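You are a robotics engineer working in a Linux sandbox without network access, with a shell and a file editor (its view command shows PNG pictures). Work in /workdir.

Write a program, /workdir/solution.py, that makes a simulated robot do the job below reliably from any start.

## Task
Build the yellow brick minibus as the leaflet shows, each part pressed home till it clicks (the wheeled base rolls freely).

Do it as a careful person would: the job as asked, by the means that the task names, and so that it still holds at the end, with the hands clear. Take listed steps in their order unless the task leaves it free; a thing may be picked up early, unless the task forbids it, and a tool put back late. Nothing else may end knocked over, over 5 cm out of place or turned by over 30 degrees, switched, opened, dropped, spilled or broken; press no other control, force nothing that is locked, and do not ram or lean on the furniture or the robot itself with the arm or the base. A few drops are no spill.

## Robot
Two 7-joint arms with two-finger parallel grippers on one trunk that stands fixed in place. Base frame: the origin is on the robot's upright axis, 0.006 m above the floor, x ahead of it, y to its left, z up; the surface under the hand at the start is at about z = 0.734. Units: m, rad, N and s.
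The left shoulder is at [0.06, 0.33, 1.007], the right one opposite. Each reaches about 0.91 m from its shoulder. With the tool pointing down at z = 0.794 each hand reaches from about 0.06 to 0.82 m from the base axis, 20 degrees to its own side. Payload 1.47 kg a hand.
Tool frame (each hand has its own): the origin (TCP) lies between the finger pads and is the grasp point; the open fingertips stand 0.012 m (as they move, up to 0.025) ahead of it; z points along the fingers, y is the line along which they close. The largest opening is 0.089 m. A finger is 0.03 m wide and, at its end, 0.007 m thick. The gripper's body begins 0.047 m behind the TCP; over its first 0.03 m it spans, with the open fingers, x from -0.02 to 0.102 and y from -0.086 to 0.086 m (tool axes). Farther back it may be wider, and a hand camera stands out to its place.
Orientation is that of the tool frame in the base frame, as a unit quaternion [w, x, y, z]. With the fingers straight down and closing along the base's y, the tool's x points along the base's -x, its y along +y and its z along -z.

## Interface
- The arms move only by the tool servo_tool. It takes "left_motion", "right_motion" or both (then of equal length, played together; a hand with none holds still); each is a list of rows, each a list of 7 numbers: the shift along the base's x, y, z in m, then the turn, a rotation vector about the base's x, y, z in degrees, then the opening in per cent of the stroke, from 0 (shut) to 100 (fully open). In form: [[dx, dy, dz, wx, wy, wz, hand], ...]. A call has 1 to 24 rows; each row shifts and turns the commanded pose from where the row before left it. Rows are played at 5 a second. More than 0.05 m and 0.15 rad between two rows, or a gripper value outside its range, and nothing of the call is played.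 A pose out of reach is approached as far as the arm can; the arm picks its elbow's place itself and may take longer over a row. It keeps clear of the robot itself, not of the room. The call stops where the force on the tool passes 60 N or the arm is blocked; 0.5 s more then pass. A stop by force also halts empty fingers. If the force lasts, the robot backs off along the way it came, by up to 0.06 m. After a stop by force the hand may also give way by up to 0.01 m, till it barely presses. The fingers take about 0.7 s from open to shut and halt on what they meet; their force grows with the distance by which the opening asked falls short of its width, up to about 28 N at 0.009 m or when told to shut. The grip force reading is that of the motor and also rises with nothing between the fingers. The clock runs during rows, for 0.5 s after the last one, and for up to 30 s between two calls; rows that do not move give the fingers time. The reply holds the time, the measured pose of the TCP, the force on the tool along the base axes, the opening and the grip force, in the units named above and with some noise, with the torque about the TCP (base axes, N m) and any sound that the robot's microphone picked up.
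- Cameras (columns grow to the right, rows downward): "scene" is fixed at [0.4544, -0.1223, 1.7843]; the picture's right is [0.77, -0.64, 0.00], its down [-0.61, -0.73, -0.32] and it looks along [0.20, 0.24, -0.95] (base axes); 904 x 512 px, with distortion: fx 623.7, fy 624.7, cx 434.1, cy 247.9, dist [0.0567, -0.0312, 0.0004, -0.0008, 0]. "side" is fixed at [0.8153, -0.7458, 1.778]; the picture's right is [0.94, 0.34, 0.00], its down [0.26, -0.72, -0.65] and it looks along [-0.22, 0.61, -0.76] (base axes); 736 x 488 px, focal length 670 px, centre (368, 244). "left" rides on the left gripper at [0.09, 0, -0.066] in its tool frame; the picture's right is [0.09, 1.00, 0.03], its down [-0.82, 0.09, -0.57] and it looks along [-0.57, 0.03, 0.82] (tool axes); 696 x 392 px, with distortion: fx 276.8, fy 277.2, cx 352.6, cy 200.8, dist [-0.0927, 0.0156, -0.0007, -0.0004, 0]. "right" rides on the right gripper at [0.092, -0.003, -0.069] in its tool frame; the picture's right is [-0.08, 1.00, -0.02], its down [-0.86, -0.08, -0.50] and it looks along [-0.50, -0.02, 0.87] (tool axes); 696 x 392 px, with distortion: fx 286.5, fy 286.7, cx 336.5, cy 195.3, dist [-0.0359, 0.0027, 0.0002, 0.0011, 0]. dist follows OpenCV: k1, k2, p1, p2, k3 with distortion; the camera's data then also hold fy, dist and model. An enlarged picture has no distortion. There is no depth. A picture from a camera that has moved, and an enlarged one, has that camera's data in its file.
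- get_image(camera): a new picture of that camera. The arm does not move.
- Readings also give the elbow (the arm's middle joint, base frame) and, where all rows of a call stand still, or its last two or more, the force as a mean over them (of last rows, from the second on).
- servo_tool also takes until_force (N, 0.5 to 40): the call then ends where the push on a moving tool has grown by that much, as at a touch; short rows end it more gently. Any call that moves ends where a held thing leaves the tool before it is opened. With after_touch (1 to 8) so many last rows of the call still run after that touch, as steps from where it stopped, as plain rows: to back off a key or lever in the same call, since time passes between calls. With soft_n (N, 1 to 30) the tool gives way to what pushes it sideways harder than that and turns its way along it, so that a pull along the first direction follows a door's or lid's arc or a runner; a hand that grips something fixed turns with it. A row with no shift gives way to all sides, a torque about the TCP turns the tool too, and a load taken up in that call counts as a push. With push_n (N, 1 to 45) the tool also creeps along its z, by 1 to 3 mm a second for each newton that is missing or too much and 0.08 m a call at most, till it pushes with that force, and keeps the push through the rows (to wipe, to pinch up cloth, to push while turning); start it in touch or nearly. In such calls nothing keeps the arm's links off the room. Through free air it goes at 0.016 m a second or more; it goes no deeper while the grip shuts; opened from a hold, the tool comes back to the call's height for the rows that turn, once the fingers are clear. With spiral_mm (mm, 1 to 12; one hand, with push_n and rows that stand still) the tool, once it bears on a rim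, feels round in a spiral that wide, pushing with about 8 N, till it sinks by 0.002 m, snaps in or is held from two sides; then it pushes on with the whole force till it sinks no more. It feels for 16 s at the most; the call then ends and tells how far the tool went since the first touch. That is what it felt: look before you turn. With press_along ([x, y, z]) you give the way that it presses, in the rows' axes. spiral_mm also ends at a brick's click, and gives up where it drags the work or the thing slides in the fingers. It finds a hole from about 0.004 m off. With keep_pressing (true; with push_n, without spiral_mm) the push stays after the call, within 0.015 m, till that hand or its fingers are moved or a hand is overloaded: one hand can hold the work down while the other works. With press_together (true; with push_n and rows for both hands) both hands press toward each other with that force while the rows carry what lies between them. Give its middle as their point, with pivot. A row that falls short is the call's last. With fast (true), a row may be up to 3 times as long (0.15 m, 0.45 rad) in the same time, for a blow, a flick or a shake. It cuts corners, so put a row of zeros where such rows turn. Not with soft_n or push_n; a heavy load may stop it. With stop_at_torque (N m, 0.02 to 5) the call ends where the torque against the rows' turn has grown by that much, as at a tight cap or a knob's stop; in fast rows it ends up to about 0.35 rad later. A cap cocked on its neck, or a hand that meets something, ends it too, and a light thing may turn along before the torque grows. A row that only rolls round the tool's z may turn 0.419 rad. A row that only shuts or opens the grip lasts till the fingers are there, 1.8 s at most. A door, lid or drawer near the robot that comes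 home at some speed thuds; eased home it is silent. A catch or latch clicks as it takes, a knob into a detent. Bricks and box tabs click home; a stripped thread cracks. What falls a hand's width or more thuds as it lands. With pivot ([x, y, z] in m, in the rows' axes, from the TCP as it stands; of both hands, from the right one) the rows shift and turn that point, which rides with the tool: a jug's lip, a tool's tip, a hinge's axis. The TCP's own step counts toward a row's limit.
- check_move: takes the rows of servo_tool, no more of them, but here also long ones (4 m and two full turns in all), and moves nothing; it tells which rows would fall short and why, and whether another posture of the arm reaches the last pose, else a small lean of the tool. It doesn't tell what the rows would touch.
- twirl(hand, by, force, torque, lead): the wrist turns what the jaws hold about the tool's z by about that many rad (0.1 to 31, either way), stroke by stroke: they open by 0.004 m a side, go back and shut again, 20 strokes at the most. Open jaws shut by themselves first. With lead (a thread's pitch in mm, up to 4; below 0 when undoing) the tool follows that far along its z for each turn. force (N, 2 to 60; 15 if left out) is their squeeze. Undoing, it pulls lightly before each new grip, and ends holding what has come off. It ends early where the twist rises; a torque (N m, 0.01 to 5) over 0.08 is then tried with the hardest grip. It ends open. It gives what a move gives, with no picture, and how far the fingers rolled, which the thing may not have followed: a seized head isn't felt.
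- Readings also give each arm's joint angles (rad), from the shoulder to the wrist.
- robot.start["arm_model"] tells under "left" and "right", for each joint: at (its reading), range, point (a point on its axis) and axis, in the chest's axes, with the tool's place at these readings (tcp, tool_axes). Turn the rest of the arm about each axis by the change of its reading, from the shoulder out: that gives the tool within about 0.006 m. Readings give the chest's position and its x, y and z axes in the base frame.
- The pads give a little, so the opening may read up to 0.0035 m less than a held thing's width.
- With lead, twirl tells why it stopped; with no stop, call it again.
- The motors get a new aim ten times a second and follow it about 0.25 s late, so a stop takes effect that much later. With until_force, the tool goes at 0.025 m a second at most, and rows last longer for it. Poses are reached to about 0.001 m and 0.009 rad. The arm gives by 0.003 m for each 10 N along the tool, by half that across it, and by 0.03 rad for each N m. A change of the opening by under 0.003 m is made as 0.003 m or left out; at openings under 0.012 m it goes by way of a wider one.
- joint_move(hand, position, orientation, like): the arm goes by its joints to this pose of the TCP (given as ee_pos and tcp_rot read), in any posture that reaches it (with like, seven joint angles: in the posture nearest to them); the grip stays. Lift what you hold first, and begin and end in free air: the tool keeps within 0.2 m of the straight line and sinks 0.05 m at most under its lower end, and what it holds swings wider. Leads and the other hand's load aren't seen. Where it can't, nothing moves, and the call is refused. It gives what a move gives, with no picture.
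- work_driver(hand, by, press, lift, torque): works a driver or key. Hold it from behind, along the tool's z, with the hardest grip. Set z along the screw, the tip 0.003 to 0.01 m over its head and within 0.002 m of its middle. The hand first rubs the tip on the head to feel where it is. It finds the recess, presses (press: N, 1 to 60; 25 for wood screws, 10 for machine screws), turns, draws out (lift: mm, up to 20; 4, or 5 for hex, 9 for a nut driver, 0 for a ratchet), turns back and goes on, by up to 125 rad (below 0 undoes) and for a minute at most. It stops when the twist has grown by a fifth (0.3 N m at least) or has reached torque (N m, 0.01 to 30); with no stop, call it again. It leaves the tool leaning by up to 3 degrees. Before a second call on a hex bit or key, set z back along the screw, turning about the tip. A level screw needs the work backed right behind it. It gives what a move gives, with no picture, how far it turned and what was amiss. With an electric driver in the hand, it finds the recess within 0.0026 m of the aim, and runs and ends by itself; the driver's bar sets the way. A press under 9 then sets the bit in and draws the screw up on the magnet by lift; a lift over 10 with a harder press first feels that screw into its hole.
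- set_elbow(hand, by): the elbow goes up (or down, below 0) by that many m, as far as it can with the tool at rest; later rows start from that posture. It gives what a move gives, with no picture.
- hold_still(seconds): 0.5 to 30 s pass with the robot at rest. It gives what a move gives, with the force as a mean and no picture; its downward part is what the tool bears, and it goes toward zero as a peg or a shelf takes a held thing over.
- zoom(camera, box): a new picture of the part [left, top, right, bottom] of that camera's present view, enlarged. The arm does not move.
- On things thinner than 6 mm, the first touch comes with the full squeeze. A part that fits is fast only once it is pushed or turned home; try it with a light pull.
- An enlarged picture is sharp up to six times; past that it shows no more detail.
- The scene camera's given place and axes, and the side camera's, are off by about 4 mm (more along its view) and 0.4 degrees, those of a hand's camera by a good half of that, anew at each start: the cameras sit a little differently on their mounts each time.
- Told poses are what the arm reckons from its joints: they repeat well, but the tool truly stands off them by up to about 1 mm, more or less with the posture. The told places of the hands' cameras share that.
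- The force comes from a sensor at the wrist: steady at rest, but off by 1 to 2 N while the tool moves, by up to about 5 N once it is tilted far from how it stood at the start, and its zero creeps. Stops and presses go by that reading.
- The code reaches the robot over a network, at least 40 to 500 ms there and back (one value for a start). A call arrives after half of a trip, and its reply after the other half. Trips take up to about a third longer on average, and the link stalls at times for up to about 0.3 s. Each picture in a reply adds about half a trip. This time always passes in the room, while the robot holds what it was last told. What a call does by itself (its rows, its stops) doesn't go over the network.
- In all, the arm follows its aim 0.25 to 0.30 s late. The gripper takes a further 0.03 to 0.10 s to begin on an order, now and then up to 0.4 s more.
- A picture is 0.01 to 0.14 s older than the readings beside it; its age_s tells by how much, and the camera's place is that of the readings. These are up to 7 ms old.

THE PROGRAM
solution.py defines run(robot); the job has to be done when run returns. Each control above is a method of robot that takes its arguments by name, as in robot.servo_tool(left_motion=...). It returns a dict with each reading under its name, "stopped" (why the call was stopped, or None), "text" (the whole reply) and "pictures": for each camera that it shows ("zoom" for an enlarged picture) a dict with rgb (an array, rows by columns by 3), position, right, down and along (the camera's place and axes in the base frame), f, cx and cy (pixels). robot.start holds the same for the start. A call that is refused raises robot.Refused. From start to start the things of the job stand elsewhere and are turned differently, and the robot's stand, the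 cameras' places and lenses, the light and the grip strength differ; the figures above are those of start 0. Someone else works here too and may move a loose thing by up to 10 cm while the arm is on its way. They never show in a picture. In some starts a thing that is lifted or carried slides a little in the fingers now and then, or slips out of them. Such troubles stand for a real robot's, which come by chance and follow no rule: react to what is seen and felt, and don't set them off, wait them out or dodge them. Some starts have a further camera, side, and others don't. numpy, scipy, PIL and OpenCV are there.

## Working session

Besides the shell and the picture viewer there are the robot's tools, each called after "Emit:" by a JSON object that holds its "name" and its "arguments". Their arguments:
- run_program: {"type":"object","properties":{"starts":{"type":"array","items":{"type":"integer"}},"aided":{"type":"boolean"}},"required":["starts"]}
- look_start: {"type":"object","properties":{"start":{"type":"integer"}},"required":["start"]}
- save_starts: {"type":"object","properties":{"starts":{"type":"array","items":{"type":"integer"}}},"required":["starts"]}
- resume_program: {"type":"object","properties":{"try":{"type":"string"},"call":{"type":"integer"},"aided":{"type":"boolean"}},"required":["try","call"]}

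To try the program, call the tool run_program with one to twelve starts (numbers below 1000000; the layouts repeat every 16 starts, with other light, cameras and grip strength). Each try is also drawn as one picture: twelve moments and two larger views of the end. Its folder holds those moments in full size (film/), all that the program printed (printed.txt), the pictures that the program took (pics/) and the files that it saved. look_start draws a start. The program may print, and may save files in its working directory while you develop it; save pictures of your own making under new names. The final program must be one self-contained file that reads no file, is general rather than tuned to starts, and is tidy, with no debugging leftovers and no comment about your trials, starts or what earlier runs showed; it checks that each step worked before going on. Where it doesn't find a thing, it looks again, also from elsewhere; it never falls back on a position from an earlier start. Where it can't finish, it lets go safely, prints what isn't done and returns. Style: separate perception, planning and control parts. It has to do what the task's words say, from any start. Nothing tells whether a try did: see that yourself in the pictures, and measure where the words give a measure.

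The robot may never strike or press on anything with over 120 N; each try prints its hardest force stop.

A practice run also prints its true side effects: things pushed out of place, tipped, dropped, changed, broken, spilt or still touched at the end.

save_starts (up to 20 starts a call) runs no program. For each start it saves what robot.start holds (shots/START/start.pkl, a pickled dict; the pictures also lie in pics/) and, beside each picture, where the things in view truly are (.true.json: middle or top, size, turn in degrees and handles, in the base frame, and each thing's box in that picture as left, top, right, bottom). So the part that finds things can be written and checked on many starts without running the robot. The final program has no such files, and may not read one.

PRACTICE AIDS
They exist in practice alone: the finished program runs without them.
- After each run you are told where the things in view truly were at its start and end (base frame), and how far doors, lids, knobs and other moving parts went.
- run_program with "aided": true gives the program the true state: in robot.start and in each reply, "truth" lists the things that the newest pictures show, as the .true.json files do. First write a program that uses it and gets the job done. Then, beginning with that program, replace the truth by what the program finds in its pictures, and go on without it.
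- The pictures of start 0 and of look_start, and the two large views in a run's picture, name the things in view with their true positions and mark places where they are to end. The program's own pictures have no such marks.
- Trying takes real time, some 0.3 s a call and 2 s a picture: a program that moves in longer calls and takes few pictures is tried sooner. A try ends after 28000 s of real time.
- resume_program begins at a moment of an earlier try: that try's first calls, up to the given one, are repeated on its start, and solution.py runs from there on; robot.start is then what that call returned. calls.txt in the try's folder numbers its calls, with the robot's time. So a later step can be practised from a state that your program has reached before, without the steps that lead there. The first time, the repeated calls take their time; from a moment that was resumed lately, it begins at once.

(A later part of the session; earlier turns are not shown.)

```bash
cd /workdir && cat dev/p4_plan.py
```

```text
# ======================================================================================
# Planning
# ======================================================================================

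STROKE = 88.7 * MM
PAD_HALF = 15 * MM
POINT_DOWN = np.diag([1.0, -1.0, -1.0])
HAND_EYE = np.array([0.09, 0, -0.067])
HAND_GAZE = np.array([-0.38, 0, 0.925])    # a line of sight that passes well clear of the fingers
RELEASE_GAP = 2 * MM
BACK_LEAN, FORE_LEAN = -28 * DEG, 60 * DEG  # as far as the hand can lean near the table
IMPOSSIBLE = 1000.0
REGRASP_COST = 8.0


@dataclass
class World:
    """What is known of the table and the things on it."""
    table: float = 0.74
    bus: np.ndarray = None
    built: tuple = ()
    loose: list = field(default_factory=list)
    trays: list = field(default_factory=list)
    leaflet: list = field(default_factory=list)
    bare: np.ndarray = None
    room: np.ndarray = None

    def floor_at(self, places):
        inside = sum((tray.outside(places) < 0 for tray in self.trays), np.zeros(np.shape(places)[:-1]))
        return self.table + TRAY_FLOOR * (inside > 0)

    def extent(self):
        """Two corners of the stretch of table on which the bus and its parts may be."""
        if len(self.trays) < 2:
            return TableMap.LOW, TableMap.HIGH
        middles = np.array([tray.pose[:2, 3] for tray in self.trays] + ([] if self.bus is None else [self.bus[:2, 3]]))
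        return middles.min(0) - 0.23, middles.max(0) + 0.23

    def steps_left(self):
        return [step for step in LEAFLET if step not in self.built]

    def missing(self):
        """The kinds of part of which more are needed than were found."""
        needed, found = [step.kind for step in self.steps_left()], [thing.kind for thing in self.loose]
        return [kind for kind in dict.fromkeys(needed) if needed.count(kind) > found.count(kind)]

    def note_missing(self, things):
        """Adds those of these things that were missing."""
        for thing in things:
            if thing.kind in self.missing():
                self.loose.append(thing)

    def known(self):
        return [Thing(BASE, self.bus), *self.loose]

    def in_the_way(self):
        """The loose parts that lie on the bus or stand close by it."""
        room = Solid.box(-BASE.half - [0.02, 0.02, -PLATE], BASE.half + [0.02, 0.02, 0.2]).moved(self.bus)
        return [thing for thing in self.loose if room.distance(thing.points).min() < 0]

    def obstacles(self, near, but=None, with_bus=True):
        solids = [wall for tray in self.trays for wall in tray.solids(self.table)] + self.leaflet
        solids += [solid.moved(thing.pose) for thing in self.loose if thing is not but for solid in bulk_of(thing.kind)]
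        if with_bus:
            solids += [solid.moved(self.bus) for solid in bus_bulk(self.built)]
        return [solid for solid in solids if solid.distance(near) < 0.25]

    def skyline(self, start, end, breadth=0.16):
        """The height of the tallest thing that may stand along a way."""
        way = np.linspace(start[:2], end[:2], 20)
        top = self.table + TRAY_FLOOR + 2 * LEVEL + STUD_HEIGHT
        for thing in self.loose + [Thing(step.kind, self.bus @ step.seat) for step in self.built]:
            if length(way - thing.position[:2]).min() < breadth:
                top = max(top, thing.points[:, 2].max())
        return top


@lru_cache(None)
def bulk_of(kind):
    """A part as an obstacle: its body, and a slab round its studs."""
    top = kind.half[2]
    return [shape_of(kind).solids[0], Solid.box([*kind.studs.min(0) - STUD_RADIUS, 0],
                                                [*kind.studs.max(0) + STUD_RADIUS, top + STUD_HEIGHT])]


def bus_bulk(steps):
    return bulk_of(BASE) + [solid.moved(step.seat) for step in steps for solid in bulk_of(step.kind)]


def fingertip(opening):
    """How far the fingertips stand ahead of the TCP: they swing forward as the fingers shut."""
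    swing = 0.0355 - (STROKE - opening) / 2
    return np.sqrt(0.055 ** 2 - swing ** 2) - 0.030


def finger_blocks(inner, outer):
    """The corners of the boxes that the fingers fill between two openings (tool frame)."""
    tip = max(fingertip(inner), fingertip(outer))
    blocks = [((-PAD_HALF, inner / 2, tip - 0.044), (PAD_HALF, outer / 2 + 0.007, tip)),
              ((-0.013, inner / 2, tip - 0.044), (0.013, outer / 2 + 0.013, tip - 0.010)),
              ((-0.020, inner / 2 + 0.003, -0.047), (0.020, outer / 2 + 0.032, tip - 0.042))]
    return blocks + [((x0, -y1, z0), (x1, -y0, z1)) for (x0, y0, z0), (x1, y1, z1) in blocks]


@lru_cache(None)
def hand_points(inner, outer):
    """Points that fill the fingers, the gripper's body, its camera and the wrist (tool frame)."""
    def fill(low, high, step):
        return grid(*[np.linspace(a, b, int((b - a) / step) + 2) for a, b in zip(low, high)])

    body = [((-0.025, -0.086, -0.08), (0.025, 0.086, -0.047)), ((0.06, -0.025, -0.11), (0.12, 0.025, -0.047)),
            ((-0.06, -0.06, -0.25), (0.06, 0.06, -0.08))]
    steps = [7 * MM, 9 * MM, 15 * MM] * 2 + [0.04, 0.03, 0.07]
    return np.vstack([fill(*block, step) for block, step in zip(finger_blocks(inner, outer) + body, steps)])


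def finger_screens(tool, opening):
    """The fingers as solids that hide things from the hand's camera, and the edges that sink into the pads."""
    spare = np.array([1.5 * MM, 0, 1.5 * MM])
    return [Solid.box(low - spare, high + spare).moved(tool)
            for low, high in finger_blocks(opening - 2 * MM, opening + 3 * MM)]


def clearance(points, solids):
    return min([solid.distance(points).min() for solid in solids], default=1.0)


def bearing(shoulder, place):
    return np.arctan2(place[1] - shoulder[1], place[0] - shoulder[0])


def wrist_angle(shoulder, tool):
    """The hand's turn from the middle of its range, where its camera is on the far side."""
    return wrap(heading(tool) - bearing(shoulder, tool[:3, 3]))


def lean_of(tool):
    return np.arcsin(np.clip(tool[2, 0], -1, 1))


def hand_down(shoulder, place, angle=0.0, lean=0.0):
    """A tool pose at this wrist angle; a lean lifts the camera and tips the fingers toward it."""
    return pose(place, turn(Z * (bearing(shoulder, place) + angle)) @ POINT_DOWN @ turn(Y * lean))


def strain(shoulder, tool):
    """A cost that grows as the arm nears full stretch or its wrist nears the end of its range."""
    axis = tool[:3, 2]
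    back = shoulder - (tool[:3, 3] - 0.247 * axis)
    stretch = length(back - 0.076 * unit(back - axis * (back @ axis)))
    return (np.interp(stretch, [0.15, 0.22, 0.54, 0.595, 0.612, 0.62, 1], [IMPOSSIBLE, 0, 0, 1, 8, 100, 9000])
            + np.interp(abs(wrist_angle(shoulder, tool)) / DEG, [0, 95, 130, 145, 150], [0, 0.4, 2, 12, IMPOSSIBLE]))


@dataclass(eq=False)
class Grasp:
    """A way to hold a part: the tool's pose in the part's frame and the width between the pads."""
    tool: np.ndarray
    width: float
    cost: float


def grasp_at(angle, offset, tip_height, width, cost, lean=0.0, roll=0.0):
    rotation = turn(Z * angle) @ turn(X * roll) @ POINT_DOWN @ turn(Y * lean)
    tips = turn(Z * angle) @ [offset + 6 * MM * np.tan(lean), 0, tip_height + PAD_HALF * abs(np.sin(lean))]
    return Grasp(pose(tips - fingertip(width) * rotation[:, 2], rotation), width, cost + 3 * abs(lean) + 40 * abs(roll))


@lru_cache(None)
def upright_grasps(kind):
    """The ways to take an upright part from above."""
    if kind is BASE:
        return [grasp_at(angle, 0, -8 * MM, 2 * kind.half[1], 0, lean * DEG, roll * DEG)
                for angle, lean, roll in itertools.product((0, np.pi), (0, 15, 28, 40), (0, 7, -7))]
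    grasps = []
    heights = (7, 13, 22, 29) if kind.form == "window" else (3.5, 6.5, 10, 13.5)
    for angle in np.arange(0, 360, 22.5 if kind.form == "round" else 90):
        breadth, reach = kind.half[:2] if angle % 180 == 0 else kind.half[1::-1]
        by_lip = kind.form == "slope" and angle % 180 == 0
        offsets = [0] if kind.form == "round" else span(max(breadth - 10 * MM, 14 * MM), 7 * MM)
        for offset, height, lean in itertools.product(offsets, [2] if by_lip else heights, (0, 14, 26, 38)):
            cost = 40 * abs(offset) + 3 * (height * MM / kind.height) ** 2 + 3 * by_lip
            grasps.append(grasp_at(angle * DEG, offset, height * MM - kind.half[2], 2 * reach, cost, lean * DEG))
    return grasps


def toppled_grasps(thing):
    """The ways to take a part that is not upright. A hand that leans back can then turn its studs up."""
    kind, (along, across, studs) = thing.kind, thing.pose[:3, :3].T
    pinches = [(unit(np.cross(Z + 1e-3 * X, studs)), 0)] if kind.form == "round" else [(along, 0), (across, 1)]
    bottom, top = (extreme(thing.points[:, 2]) - thing.position[2] for extreme in (min, max))
    grasps = []
    for axis, number in [pinch for pinch in pinches + [(studs, 2)] if abs(pinch[0][2]) < 0.6]:
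        extra = STUD_HEIGHT * (number == 2)
        frame = inverse(thing.pose) @ pose(thing.position + extra / 2 * studs, turn(Z * np.arctan2(-axis[0], axis[1])))
        for angle, offset, depth, lean in itertools.product((0, np.pi), span(14 * MM, 7 * MM), (24 * MM, 11 * MM),
                                                            (BACK_LEAN, 0, 14 * DEG, 26 * DEG, 38 * DEG)):
            if kind.form == "round" and depth < kind.half[0] and extra == 0:
                continue
            grasp = grasp_at(angle, offset, max(bottom + 2 * MM, top - depth), 2 * kind.half[number] + extra,
                             150 * abs(offset) + 0.02 / depth + 500 * extra + 10 * abs(axis[2]), lean)
            grasp.tool = frame @ grasp.tool
            turns_up = lean < 0 and extra == 0 and studs[2] < 0.7 and (frame[2, :3] @ turn(Z * angle))[0] > -0.1
            grasp.cost += 0 if turns_up else REGRASP_COST + IMPOSSIBLE * (lean < 0)
            grasps.append(grasp)
    return grasps


def studs_of(kind, place):
    """The feet of a part's studs."""
    return apply(place, np.c_[kind.studs, np.full(len(kind.studs), kind.half[2])])


def studs_under(step, studs):
    """Those of these studs that enter a part (bus frame)."""
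    sockets = apply(step.seat, np.c_[step.kind.cells, np.full(len(step.kind.cells), -step.kind.half[2])])
    return studs[length(studs[:, None] - sockets).min(1) < MM]


@lru_cache(None)
def bearing_studs(step):
    return studs_under(step, np.vstack([studs_of(BASE, np.eye(4))] + [studs_of(s.kind, s.seat) for s in LEAFLET]))


def bearing_point(step):
    return bearing_studs(step).mean(0)


def uppermost(steps):
    """Those of these steps on which none of the others stands."""
    return [step for step in steps if not any(len(studs_under(other, studs_of(step.kind, step.seat))) for other in steps)]


def seat_offset(step, bus, part):
    """How far a part is shifted and turned from its seat, where it bears on the studs (bus frame)."""
    point = pose(bearing_point(step))
    return min((to_twist(inverse(bus @ point) @ part @ inverse(step.seat @ likeness) @ point)
                for likeness in step.kind.likenesses), key=lambda twist: length(twist[3:]))


def tips_bus(step):
    """Whether a part is pressed on behind the rear axle, so that the front has to be held down."""
    return bearing_point(step)[0] < -AXLE


def is_at_rear(world, shoulder):
    return shoulder[1] * world.bus[1, 0] < 0


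def plan_brace(world, shoulder):
    """The pose in which shut fingers, leaning in from the front, rest on the bus's foremost top studs."""
    studs = np.vstack([studs_of(step.kind, step.seat) for step in world.built])
    x, _, z = studs[np.argmax(studs[:, 0] + studs[:, 2])]
    options = []
    for sign in (1, -1):
        rotation = turn(Y * 40 * DEG) @ turn(Z * sign * 90 * DEG) @ POINT_DOWN
        edge = min((rotation @ [0, y, fingertip(0)] for y in (7 * MM, -7 * MM)), key=lambda corner: corner[2])
        options.append(world.bus @ pose([x, 0, z + STUD_HEIGHT] - edge, rotation))
    return min(options, key=lambda tool: strain(shoulder, tool))


@dataclass
class Seating:
    """A way to set a held part on, and how hard the hand can press it without its sliding."""
    cost: float
    seat: np.ndarray
    force: float


def plan_seating(world, step, shoulder, hold, width):
    """The best way to set a part on with this hold (the tool in the part's frame).

    A hold across a single row of studs will not do: the camera cannot tell how far off the part is.
    """
    options = []
    along = apply(inverse(hold), shape_of(step.kind).points)[:, 0]
    pinch = np.clip([along.min(), along.max()], -PAD_HALF, PAD_HALF)
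    bulk = bus_bulk(world.built)
    for likeness in step.kind.likenesses:
        seat = step.seat @ likeness
        tool = seat @ hold
        margin = clearance(apply(tool, hand_points(width, width + 2 * RELEASE_GAP)), bulk)
        lever = length((apply(tool, [pinch.mean(), 0, fingertip(width) - 6 * MM]) - bearing_point(step))[:2])
        marks = apply(seat, np.outer(np.linspace(-1, 1, 5), step.kind.half * Z))
        hidden = np.any([solid.hides(marks, unit(apply(tool, HAND_EYE) - marks)) for solid in bulk[2::2]], 0).mean()
        cost = (np.interp(margin / MM, [0, 0.6, 1.4, 3], [IMPOSSIBLE, 5, 0.5, 0]) + np.interp(lever / MM, [2, 6, 14, 25], [0, 4, 6, 12])
                + np.interp(np.ptp(pinch) / MM, [8, 15], [10, 0]) + strain(shoulder, world.bus @ tool)
                + np.interp(lean_of(tool) / DEG, [-25, -15, -5, 5, 28, 45], [30, 4, 0, 0, 2, 12])
                + IMPOSSIBLE * (width < 1.5 * PITCH) + 3 * hidden)
        if tips_bus(step) and (tool[0, 0] > -0.5 or tool[0, 2] < -0.2 or not is_at_rear(world, shoulder)):
            cost += IMPOSSIBLE
        options.append(Seating(cost, seat, min(7 * len(bearing_studs(step)), 31 / np.hypot(1, lever / (8 * MM)))))
    return min(options, key=lambda option: option.cost)


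def plan_thumb(world, step, shoulder):
    """The pose in which shut fingers stand on the studs of a part that is home."""
    studs = studs_of(step.kind, step.seat)
    top = np.clip(bearing_point(step), studs.min(0), studs.max(0)) + (STUD_HEIGHT + fingertip(0)) * Z
    others = bus_bulk([other for other in world.built if other is not step])
    tools = [pose(top, turn(Z * angle * DEG) @ POINT_DOWN) for angle in ([180] if tips_bus(step) else [0, 90, 180, 270])]
    return world.bus @ min(tools, key=lambda tool: strain(shoulder, world.bus @ tool)
                           + np.interp(clearance(apply(tool, hand_points(0, 0)), others) / MM, [0, 4], [20, 0]))


@dataclass
class Pick:
    cost: float
    thing: Thing
    side: str
    grasp: Grasp
    opening: float
    direct: bool

    @property
    def tool(self):
        return self.thing.pose @ self.grasp.tool


def plan_pick(world, things, shoulders, step=None, shunned=()):
    """The best way to pick up one of these things; direct if it can be seated as it is held."""
    options = []
    for thing, (side, shoulder) in itertools.product(things, shoulders.items()):
        later = [other for other in world.steps_left() if other is not step]
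        spare = 3 * (is_at_rear(world, shoulder) and any(tips_bus(other) and other.kind is thing.kind for other in later))
        for grasp in upright_grasps(thing.kind) if thing.upright else toppled_grasps(thing):
            tool = thing.pose @ grasp.tool
            failures = sum(np.abs(to_twist(inverse(other) @ tool) / ([0.012] * 3 + [0.2] * 3)).max() < 1 for other in shunned)
            crossing = 20 * max(0, -np.sign(shoulder[1]) * thing.position[1] - 0.1)
            options.append((grasp.cost + strain(shoulder, tool) + 8 * failures + crossing + spare, thing, side, grasp))
    obstacles = {thing: world.obstacles(thing.position, thing, thing.kind is not BASE) for thing in things}
    best = None
    for cost, thing, side, grasp in sorted(options, key=lambda option: option[0]):
        if cost >= (best.cost if best else IMPOSSIBLE):
            break
        seating = REGRASP_COST
        if step and thing.upright:
            seating = plan_seating(world, step, shoulders[side], grasp.tool, grasp.width).cost
        cost += min(seating, REGRASP_COST)
        for gap in (9 * MM, 5 * MM, 3 * MM, 2 * MM):
            points = apply(thing.pose @ grasp.tool, hand_points(grasp.width, grasp.width + 2 * gap))
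            margin = min(gap, clearance(points, obstacles[thing]))
            total = cost + np.interp(margin / MM, [-4, 0, 1, 2, 3, 5, 9], [200, 30, 9, 3.5, 1.5, 0.3, 0])
            if best is None or total < best.cost:
                best = Pick(total, thing, side, grasp, grasp.width + 2 * gap, seating < REGRASP_COST)
    return best


def plan_work_pose(world, shoulders, side, load):
    """Where the held base is best built on: on bare table in easy reach of both arms, rolling crosswise."""
    far = np.max([length(world.bare - shoulder[:2]) for shoulder in shoulders.values()], 0)
    cost = np.interp(far, [0.45, 0.55, 0.6, 0.66, 1.5], [0, 0.3, 1.3, 8, 300])
    cost += np.interp(world.room, [0, 0.08, 0.1, 0.13, 0.2], [100, 8, 2, 0.3, 0])
    cost += np.interp(world.bare[:, 0], [0.3, 0.45], [1.5, 0])
    spot = np.r_[world.bare[cost.argmin()], world.table + underside(BASE, np.eye(3))]
    return min((pose(spot, turn(Z * angle * DEG)) for angle in (90, -90)),
               key=lambda place: strain(shoulders[side], place @ inverse(load.pose)))


def plan_free_spot(world, shoulders, near):
    """A bare place in easy reach of these arms where a part can be put down and taken anew."""
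    room = np.min([world.room, Tray(world.bus, np.array([0.075, 0.055])).outside(world.bare)]
                  + [length(world.bare - thing.position[:2]) - 0.04 for thing in world.loose], 0)
    cost = np.interp(room, [-0.1, 0.05, 0.09], [300, 10, 0]) + 3 * length(world.bare - near[:2])
    for shoulder in shoulders:
        cost += np.interp(length(world.bare - shoulder[:2]), [0, 0.3, 0.38, 0.55, 0.65, 1.5], [300, 5, 0, 0, 5, 300])
    return world.bare[cost.argmin()]


def plan_staging(world, shoulders, side, tool, load, step):
    """The pose in which the held part is put down on the bare table, so that it is best taken anew.

    It is put down flat; a toppled part that was taken leaning back is turned up by a quarter.
    """
    shoulder = shoulders[side]
    parts = [tool @ pose(rotation=turn(Y * (lean - lean_of(tool)))) @ load.pose for lean in np.linspace(BACK_LEAN, FORE_LEAN, 89)]
    part = parts[-1] if lean_of(tool) < 0.9 * BACK_LEAN else max(parts, key=lambda part: np.abs(part[2, :3]).max())
    options = []
    for takers, angle in itertools.product(([shoulder], shoulders.values()), span(90 * DEG, 30 * DEG)):
        spot = plan_free_spot(world, takers, tool[:3, 3])
        swing = turn(Z * (bearing(shoulder, spot) + angle - heading(tool)))
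        place = pose([*spot, world.table + underside(load.kind, part)], swing @ part[:3, :3])
        hand = place @ inverse(load.pose)
        margin = clearance(apply(hand, hand_points(0, STROKE)), world.obstacles(hand[:3, 3]))
        pick = plan_pick(world, [Thing(load.kind, levelled(place))], shoulders, step)
        options.append((strain(shoulder, hand) + np.interp(margin, [0, 0.02], [50, 0]) + length(spot - tool[:2, 3])
                        + (pick.cost + REGRASP_COST * (not pick.direct) if pick else IMPOSSIBLE), place))
    return min(options, key=lambda option: option[0])[1]


def plan_view(shoulders, point, distance, angle):
    """The arm and the tool pose from which a hand's camera best looks at a point, at this wrist angle."""
    options = []
    for (side, shoulder), lean in itertools.product(shoulders.items(), (0, 15 * DEG, 30 * DEG)):
        tool = hand_down(shoulder, point, angle, lean) @ pose(-HAND_EYE - distance * HAND_GAZE)
        options.append((strain(shoulder, tool) + lean + length(point - shoulder), side, tool))
    return min(options, key=lambda option: option[0])[1:]


def plan_search(world, near):
    """Places on the table that are looked at for a lost part, those near a point first."""
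    middles = np.array([world.bus[:2, 3]] + [tray.pose[:2, 3] for tray in world.trays])
    places = world.bus[:2, 3] + grid(np.arange(3) * 0.16, span(0.54, 0.18))
    places = places[(length(places[:, None] - middles).min(1) < 0.25) | (len(world.trays) < 2)]
    return sorted(np.c_[places, world.floor_at(places)], key=lambda place: length(place - near))


def plan_sidestep(step, built):
    """A small shift (bus frame) that keeps a part clear of its neighbours on the way down."""
    points = apply(step.seat, shape_of(step.kind).points) + 2 * STUD_HEIGHT * Z
    shifts = 2.5 * MM * np.array([0 * X, X, -X, Y, -Y])
    return max(shifts, key=lambda shift: round(min(2 * MM, clearance(points + shift, bus_bulk(built))), 4))


def plan_path(shoulder, start, goal, stride):
    """Tool poses along a straight way, with the wrist turning the way round that it can."""
    angles = [wrist_angle(shoulder, tool) for tool in (start, goal)]
    tilts = [turn_vector(inverse(hand_down(shoulder, tool[:3, 3], angle)) @ tool)
             for tool, angle in zip((start, goal), angles)]
    swing = wrap(bearing(shoulder, goal[:3, 3]) - bearing(shoulder, start[:3, 3])) + angles[1] - angles[0]
    rows = max(length(goal[:3, 3] - start[:3, 3]) / stride, (abs(swing) + length(tilts[1] - tilts[0])) / 0.11)
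    speeds = np.ones(int(rows) + 1) if rows < 2 else np.r_[0.5, np.ones(int(rows)), 0.5]
    path = []
    for share in np.cumsum(speeds) / speeds.sum():
        place, angle, tilt = (a + (b - a) * share for a, b in ((start[:3, 3], goal[:3, 3]), angles, tilts))
        path.append(hand_down(shoulder, place, angle) @ pose(rotation=turn(tilt)))
    return path
```

```bash
cd /workdir && cat dev/p5_ctl.py dev/p6_job.py
```

```text
# ======================================================================================
# Control
# ======================================================================================

FOLDED = (-0.45, -0.7, 0, 2.35, 0, 1.0, 0)


class Setback(Exception):
    """A step did not work out; it may be tried again."""


class Link:
    """Calls the robot, keeps its latest readings, and counts the parts that clicked and did not pop."""

    def __init__(self, robot):
        self.robot, self.start, self.readings = robot, robot.start, robot.start
        self.clicks = 0

    def call(self, name, **arguments):
        try:
            reply = getattr(self.robot, name)(**arguments)
        except self.robot.Refused as refusal:
            raise Setback(f"the robot refused {name}: {refusal}") from refusal
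        sounds = str(reply.get("heard", ""))
        self.clicks += sounds.count("click") - sounds.count("pop")
        if "left_ee_pos" in reply:
            self.readings = reply
        return reply


class Camera:
    def __init__(self, link, name):
        self.link, self.name = link, name
        self.lens = link.start["pictures"][name]
        self.size = np.array(self.lens["rgb"].shape[1::-1])
        self.mount = np.eye(4)
        self.told = Picture(self.lens, self.mount).told

    def pixels(self, points):
        """Where points show in the camera's own picture, with its distortion."""
        local = apply(inverse(self.told @ self.mount), points)
        flat = np.clip(local[:, :2] / np.maximum(local[:, 2:], 1e-3), -1.7, 1.7)
        k1, k2 = self.lens.get("dist", (0, 0))[:2]
        square = np.minimum((flat ** 2).sum(1, keepdims=True), 2.5)
        return flat * (1 + k1 * square + k2 * square ** 2) * self.lens["f"] + [self.lens["cx"], self.lens["cy"]]

    def shoot(self, low=(0, 0), high=(np.inf, np.inf)):
        low = np.clip(low, 0, self.size - 40)
        box = np.r_[low, np.clip(high, low + 40, self.size)]
        reply = self.link.call("zoom", camera=self.name, box=[int(v) for v in box])
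        return Picture(reply["pictures"]["zoom"], self.mount)

    def look_at(self, points):
        pixels = self.pixels(points)
        return self.shoot(pixels.min(0), pixels.max(0))

    def cover(self, points):
        """Overlapping enlarged pictures, sharp enough to show studs, that hold all these points."""
        pixels = self.pixels(points)
        pixels = pixels[((pixels > 0) & (pixels < self.size)).all(1)]
        if not len(pixels):
            return [self.shoot()]
        scale = self.lens["f"] / length(points.mean(0) - self.told[:3, 3])
        tile, rim = self.size * scale / (1.2 / MM), 0.045 * scale
        extent = np.ptp(pixels, axis=0) + 1
        pace = extent / np.ceil(extent / (tile - 2 * rim))
        middles = pixels.min(0) + (np.unique((pixels - pixels.min(0)) // pace, axis=0) + 0.5) * pace
        return [self.shoot(middle - tile / 2, middle + tile / 2) for middle in np.clip(middles, tile / 2, self.size - tile / 2)]


class Arm:
    """One arm with its gripper and camera. Its load is what it holds, placed in the tool frame."""

    def __init__(self, link, side):
        self.link, self.side = link, side
        self.shoulder = np.add(link.start["chest position"], link.start["arm_model"][side]["point"][0])
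        self.camera = Camera(link, side)
        self.bracket = inverse(self.tool) @ self.camera.told
        self.aim, self.tare = self.tool, np.zeros(6)
        self.opening = STROKE
        self.load = None
        self.parked = False

    def reading(self, name):
        return self.link.readings[f"{self.side}_{name}"]

    @property
    def tool(self):
        w, x, y, z = self.reading("tcp_rot")
        return pose(self.reading("ee_pos"), Rotation.from_quat([x, y, z, w]).as_matrix())

    @property
    def wrench(self):
        """The force and the torque on the tool, counted from before its last touch."""
        return np.r_[self.reading("force"), self.reading("wrist_torque")] - self.tare

    @property
    def width(self):
        return float(np.clip(self.reading("grip_width"), 0, STROKE))

    @property
    def screens(self):
        return finger_screens(self.tool, self.width)

    def is_at(self, goal):
        error = difference(self.tool, goal)
        return length(error[:3]) < 0.01 and length(error[3:]) < 4 * DEG

    def look_at(self, points):
        self.camera.told = self.tool @ self.bracket
        return self.camera.look_at(points)

    def play(self, steps, **options):
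        """Plays (shift, turn) steps; tells whether the robot ended them early."""
        rows = []
        for step in np.array(steps, float):
            rows.append([*step[:3].tolist(), *(step[3:] / DEG).tolist(), float(min(100, 100 * self.opening / STROKE))])
            self.aim = pose(self.aim[:3, 3] + step[:3], turn(step[3:]) @ self.aim[:3, :3])
        for first in range(0, len(rows), 24):
            reply = self.link.call("servo_tool", **{f"{self.side}_motion": rows[first:first + 24]}, **options)
            if reply["stopped"]:
                self.aim = self.tool
            if self.load and self.width < 0.01:
                name, self.load = self.load.kind.name, None
                raise Setback(f"the {name} slipped out of the fingers")
            if reply["stopped"]:
                return True
        return False

    def move(self, goal, stride=0.04, **options):
        self.parked = False
        path = [self.tool] + plan_path(self.shoulder, self.tool, goal, stride)
        stopped = self.play([difference(before, after) for before, after in zip(path, path[1:])], **options)
        self.aim = self.tool
        return stopped

    def relax(self):
        """Takes the load off the arm where it stands."""
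        self.play([difference(self.aim, self.tool) / 3] * 3)

    def feel(self, goal, force=3.0, stride=2 * MM):
        """Goes slowly toward a pose; tells whether it met something."""
        self.tare = self.tare + self.wrench
        return self.move(goal, stride, until_force=force)

    def grip(self, opening):
        self.opening = opening
        self.play([np.zeros(6)])

    def let_go(self, gap):
        """Opens the fingers by this much on each side and draws them up."""
        self.load = None
        self.grip(min(STROKE, self.width + 2 * gap))
        self.move(raised(self.tool, 0.055), 0.015)

    def swing(self, goal, like):
        """Goes by the joints to a pose, in the posture nearest to these joint angles."""
        x, y, z, w = Rotation.from_matrix(goal[:3, :3]).as_quat().tolist()
        self.link.call("joint_move", hand=self.side, position=goal[:3, 3].tolist(), orientation=[w, x, y, z],
                       like=[float(angle) for angle in like])
        self.aim = self.tool

    def park(self):
        """Folds the arm out of the scene camera's way, elbow up."""
        outward = turn(Z * 0.45 * np.sign(self.shoulder[1])) @ X
        goal = hand_down(self.shoulder, self.shoulder + 0.29 * outward + 0.013 * Z)
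        try:
            self.swing(goal, FOLDED)
        except Setback:
            self.move(goal)
        self.parked = True

    def stroke(self, depth):
        """A step that adds to a downward push. The arm bends outward under it, so it also aims inward."""
        outward = turn(Z * bearing(self.shoulder, self.tool[:3, 3])) @ X
        return depth * np.r_[-Z - 0.42 * outward, 0.06 * DEG / MM * np.cross(Z, outward)]

    def press(self, point, most, clicks):
        """Presses straight down on a point up to this force or count of clicks, then takes the load off.

        Each stroke also steers against drift, side force and torque.
        """
        start = self.tool
        lever = point - start[:3, 3]
        for _ in range(20):
            force, torque = np.split(self.wrench, 2)
            missing = most - force[2]
            if self.link.clicks >= clicks or missing < 1.5 or start[2, 3] - self.tool[2, 3] > STUD_HEIGHT + 2 * MM:
                break
            error = difference(self.tool, start) + np.r_[0.6 * MM * force, 0.015 * (torque - np.cross(lever, force))]
            limit = np.array([2 * MM, 2 * MM, 0] + [1 * DEG] * 3)
            self.play([self.stroke(np.clip(0.6 * MM * missing, 1.5 * MM, 4 * MM)) + np.clip(0.7 * error, -limit, limit)])
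        self.relax()


class Workshop:
    """Both arms and the cameras, with what is known of the table: moves about, looks and handles parts."""

    def __init__(self, robot):
        self.link = Link(robot)
        self.world = World()
        self.scene = Camera(self.link, "scene")
        self.arms = {side: Arm(self.link, side) for side in ("left", "right")}
        self.shoulders = {side: arm.shoulder for side, arm in self.arms.items()}
        self.failed_grasps = []
        self.helper = None

    # ---- getting about

    def other(self, arm):
        return next(other for other in self.arms.values() if other is not arm)

    def travel(self, arm, goal, below=0.025, stride=0.04):
        """Goes to a pose over everything on the way; `below` is how far hand or load hang under the TCP."""
        if not self.helper:
            self.park(self.other(arm))
        start = arm.tool
        breadth = 0.16 + 0.2 * max(length(start[:2, 2]), length(goal[:2, 2])) ** 2
        safe = self.world.skyline(start[:3, 3], goal[:3, 3], breadth) + below + 0.012
        for stop in [raised(end, safe - end[2, 3]) for end in (start, goal) if end[2, 3] < safe - 3 * MM] + [goal]:
            blocked = arm.move(stop, stride)
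            if not blocked and not arm.is_at(stop):
                arm.move(raised(arm.tool, 0.06), stride)
                arm.swing(raised(stop, max(0.0, safe - stop[2, 3]) + 0.06), arm.reading("joint angles"))
                arm.move(stop, stride)
            if not arm.is_at(stop):
                raise Setback(f"the {arm.side} arm stopped on its way")

    def park(self, arm):
        if not arm.parked:
            lift = self.world.table + 0.22 - arm.tool[2, 3]
            if lift > 0:
                arm.move(raised(arm.tool, lift))
            arm.park()

    def view(self, point, distance, angle, sides=("left", "right")):
        """Brings a hand's camera to where it looks at a point; gives its arm."""
        side, goal = plan_view({side: self.shoulders[side] for side in sides}, point, distance, angle)
        self.arms[side].opening = STROKE
        self.travel(self.arms[side], goal)
        return self.arms[side]

    # ---- looking

    def calibrate(self, arm):
        """Finds how the hand's camera sits on its bracket, from several views of the base."""
        world = self.world
        sightings, arm.opening = [], STROKE
        for angle, lean, height in ((0, 0, 0.09), (0, 20, 0.09), (-75, 0, 0.07), (-30, -15, 0.1), (20, -20, 0.09),
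                                    (75, 0, 0.07)):
            goal = hand_down(arm.shoulder, world.bus[:3, 3] + height * Z, angle * DEG, lean * DEG)
            goal[:2, 3] -= 0.08 * goal[:2, 2]
            self.travel(arm, goal)
            picture = arm.look_at(apply(world.bus, 1.25 * shape_of(BASE).points))
            place, quality = track_bus(picture, (), world.bus, arm.screens, depth=6 * MM)
            if quality > CLEAR_MATCH:
                sightings.append((picture.told, inverse(picture.pose) @ place))
        if len(sightings) < 4:
            raise Setback("the base was lost from view")
        mount, bus, misfit = solve_mount(sightings)
        if misfit > 3:
            raise Setback("the views of the base disagree")
        arm.camera.mount, world.bus = mount, levelled(bus)
        world.table = bus[2, 3] + PLATE / 2 - DECK

    def align_scene(self):
        """Shifts the scene camera so that it sees the base where the hands' cameras do."""
        bus, scene = self.world.bus, self.scene
        for arm in self.arms.values():
            self.park(arm)
        seen, quality = follow_bus(scene.look_at(around(bus[:3, 3], 0.12)), (), bus)
        shift = bus[:3, 3] - seen[:3, 3]
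        if quality > FAIR_MATCH and length(shift) < 0.03:
            scene.mount = inverse(scene.told) @ pose(shift) @ scene.told @ scene.mount

    def survey(self):
        """Maps the table and finds the bus and the parts with the scene camera."""
        world = self.world
        for arm in self.arms.values():
            self.park(arm)
        overview = self.scene.shoot()
        world.trays = TableMap(overview, world.table + 0.75 * TRAY_RIM).trays()
        low, high = world.extent()
        pictures = self.scene.cover(grid(*map(np.linspace, low, high), [world.table]))
        bus, quality = None, 0.0
        if world.bus is not None:
            bus, quality = follow_bus(max(pictures, key=lambda p: p.margin(world.bus[:3, 3])), world.built, world.bus)
        if quality < CLEAR_MATCH:
            bus, quality = max((bus, quality), find_bus(pictures, world.built, low, high, world.floor_at),
                               key=lambda result: result[1])
        if quality < FAINT_MATCH:
            raise Setback("the bus is nowhere to be seen")
        world.bus, world.loose = levelled(bus), []
        for toppled in (False, True):
            world.note_missing(detect(pictures, world.missing(), low, high, world.floor_at, (), world.known(), toppled))
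        table_map = TableMap(overview, world.table)
        world.bare, world.room = table_map.bare_places(world.trays, world.bus[:3, 3])
        world.leaflet = table_map.leaflet(world.trays, world.bus[:3, 3])

    def spot(self, arm, picture, kinds, middle, radius, known, toppled):
        """The parts of these kinds that a hand's picture shows whole, round a point."""
        found = detect([picture], kinds, middle[:2] - radius - 0.02, middle[:2] + radius + 0.02, self.world.floor_at,
                       arm.screens, known, toppled)
        return [thing for thing in found if np.abs(thing.position - middle)[:2].max() < radius
                and (picture.margin(thing.points) > 0).mean() > 0.95]

    def close_look(self, arm, thing):
        """Looks at a thing and its neighbours with the hand's camera; gives the thing as seen now."""
        world = self.world
        picture = arm.look_at(around(thing.position, 0.085))
        if thing.kind is BASE:
            bus, quality = track_bus(picture, (), thing.pose, arm.screens, 2.0, 15 * MM)
            if quality < FAIR_MATCH:
                raise Setback("the base is not where it was")
            world.bus, world.table = levelled(bus), bus[2, 3] + PLATE / 2 - DECK
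            return Thing(BASE, world.bus)
        world.loose.remove(thing)
        seen = track_part(picture, thing, arm.screens + bodies(world.built, world.bus))
        if seen.quality < CLEAR_MATCH:
            picture = arm.look_at(around(thing.position, 0.15))
            found = self.spot(arm, picture, [thing.kind], thing.position, 0.15, world.known(), True)
            seen = max([seen, *found], key=lambda other: other.quality)
        if seen.quality < FAIR_MATCH:
            raise Setback(f"the {thing.kind.name} is not where it was")
        seen.pose = levelled(seen.pose)
        kinds = dict.fromkeys(step.kind for step in world.steps_left())
        fresh = [seen] + self.spot(arm, picture, kinds, seen.position, 0.085, [Thing(BASE, world.bus), seen], False)
        world.loose = fresh + [old for old in world.loose if not any(overlap(old, new) for new in fresh)]
        return seen

    def search(self, near, angle):
        """Looks with the hands' cameras for the parts that the scene camera does not show."""
        world = self.world
        for place in plan_search(world, near):
            if world.missing():
                arm = self.view(place, 0.26, angle)
                picture = arm.look_at(around(place, 0.13))
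                world.note_missing(self.spot(arm, picture, world.missing(), place, 0.13, world.known(), True))

    def see_bus(self, picture, screens, slack=1.0):
        bus, quality = follow_bus(picture, self.world.built, self.world.bus, screens, slack)
        if quality < FAIR_MATCH:
            raise Setback("the bus is not where it was")
        self.world.bus = bus

    # ---- handling

    def approach(self, things, step):
        """Brings a hand over one of these things and settles, from close by, how to take it."""
        looked = []
        for _ in range(6):
            pick = plan_pick(self.world, things, self.shoulders, step, self.failed_grasps)
            if pick is None:
                break
            arm, hover = self.arms[pick.side], raised(pick.tool, 0.07)
            change = difference(arm.tool, hover)
            near = length(change[:3]) < 0.025 and length(change[3:]) < 20 * DEG
            if looked[-1:] == [arm] and (near or looked.count(arm) > 1):
                return pick
            arm.opening = STROKE
            try:
                self.travel(arm, hover)
                things = [self.close_look(arm, pick.thing)]
            except Setback:
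                self.failed_grasps.append(pick.tool)
                raise
            looked.append(arm)
        raise Setback(f"there is no way to take the {things[0].kind.name}")

    def take(self, pick):
        """Shuts the fingers on a thing; gives the arm that holds it."""
        arm = self.arms[pick.side]
        if not arm.is_at(raised(pick.tool, 0.07)):
            self.travel(arm, raised(pick.tool, 0.07))
        arm.opening = pick.opening
        arm.move(raised(pick.tool, 0.05), 0.008)
        if not arm.feel(raised(pick.tool, 5 * MM), 5, 5 * MM):
            arm.feel(pick.tool, 5, 2.5 * MM)
        if length(arm.tool[:3, 3] - pick.tool[:3, 3]) < 3 * MM:
            arm.grip(0)
            if abs(arm.width - pick.grasp.width) < 4 * MM:
                self.world.loose = [thing for thing in self.world.loose if thing is not pick.thing]
                arm.load = Thing(pick.thing.kind, inverse(arm.tool) @ pick.thing.pose)
                return arm
            arm.grip(pick.opening)
        self.failed_grasps.append(pick.tool)
        arm.move(raised(arm.tool, 0.06), 0.02)
        raise Setback(f"the fingers did not get hold of the {pick.thing.kind.name}")

    def carry(self, arm, place):
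        """Brings the hand's load to a pose."""
        goal = place @ inverse(arm.load.pose)
        below = [tool[2, 3] - part[2, 3] + underside(arm.load.kind, part)
                 for tool, part in ((arm.tool, arm.tool @ arm.load.pose), (goal, place))]
        self.travel(arm, goal, max(0.025, *below), 0.03)

    def put_down(self, arm, place):
        """Carries the hand's load to a pose on the table and lets go of it; gives where it stands."""
        hold = inverse(arm.load.pose)
        self.carry(arm, raised(place, 0.05))
        if not arm.feel(raised(place, 0.012) @ hold, 5, 5 * MM):
            arm.feel(raised(place, -0.012) @ hold)
        place = levelled(arm.tool @ arm.load.pose)
        arm.let_go(0.01)
        return place

    def set_aside(self, arm, step=None):
        """Puts the hand's load down: a part where it can be taken anew, the base where it is built on."""
        world, kind = self.world, arm.load.kind
        if kind is BASE:
            world.bus = self.put_down(arm, plan_work_pose(world, self.shoulders, arm.side, arm.load))
        else:
            place = plan_staging(world, self.shoulders, arm.side, arm.tool, arm.load, step)
            world.loose.append(Thing(kind, self.put_down(arm, place)))

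    def fetch(self, step):
        """Clears the bus and takes a part so that it can be set on; gives the arm that holds it."""
        world = self.world
        for stray in world.in_the_way():
            if stray.kind is not step.kind and stray in world.loose:
                self.set_aside(self.take(self.approach([stray], None)))
        things = [thing for thing in world.in_the_way() or world.loose if thing.kind is step.kind]
        if not things:
            raise Setback(f"no {step.kind.name} is to be seen")
        for _ in range(6):
            pick = self.approach(things, step)
            arm = self.take(pick)
            if pick.direct:
                return arm
            self.set_aside(arm, step)
            things = world.loose[-1:]
        raise Setback(f"there is no good hold of the {step.kind.name}")
```

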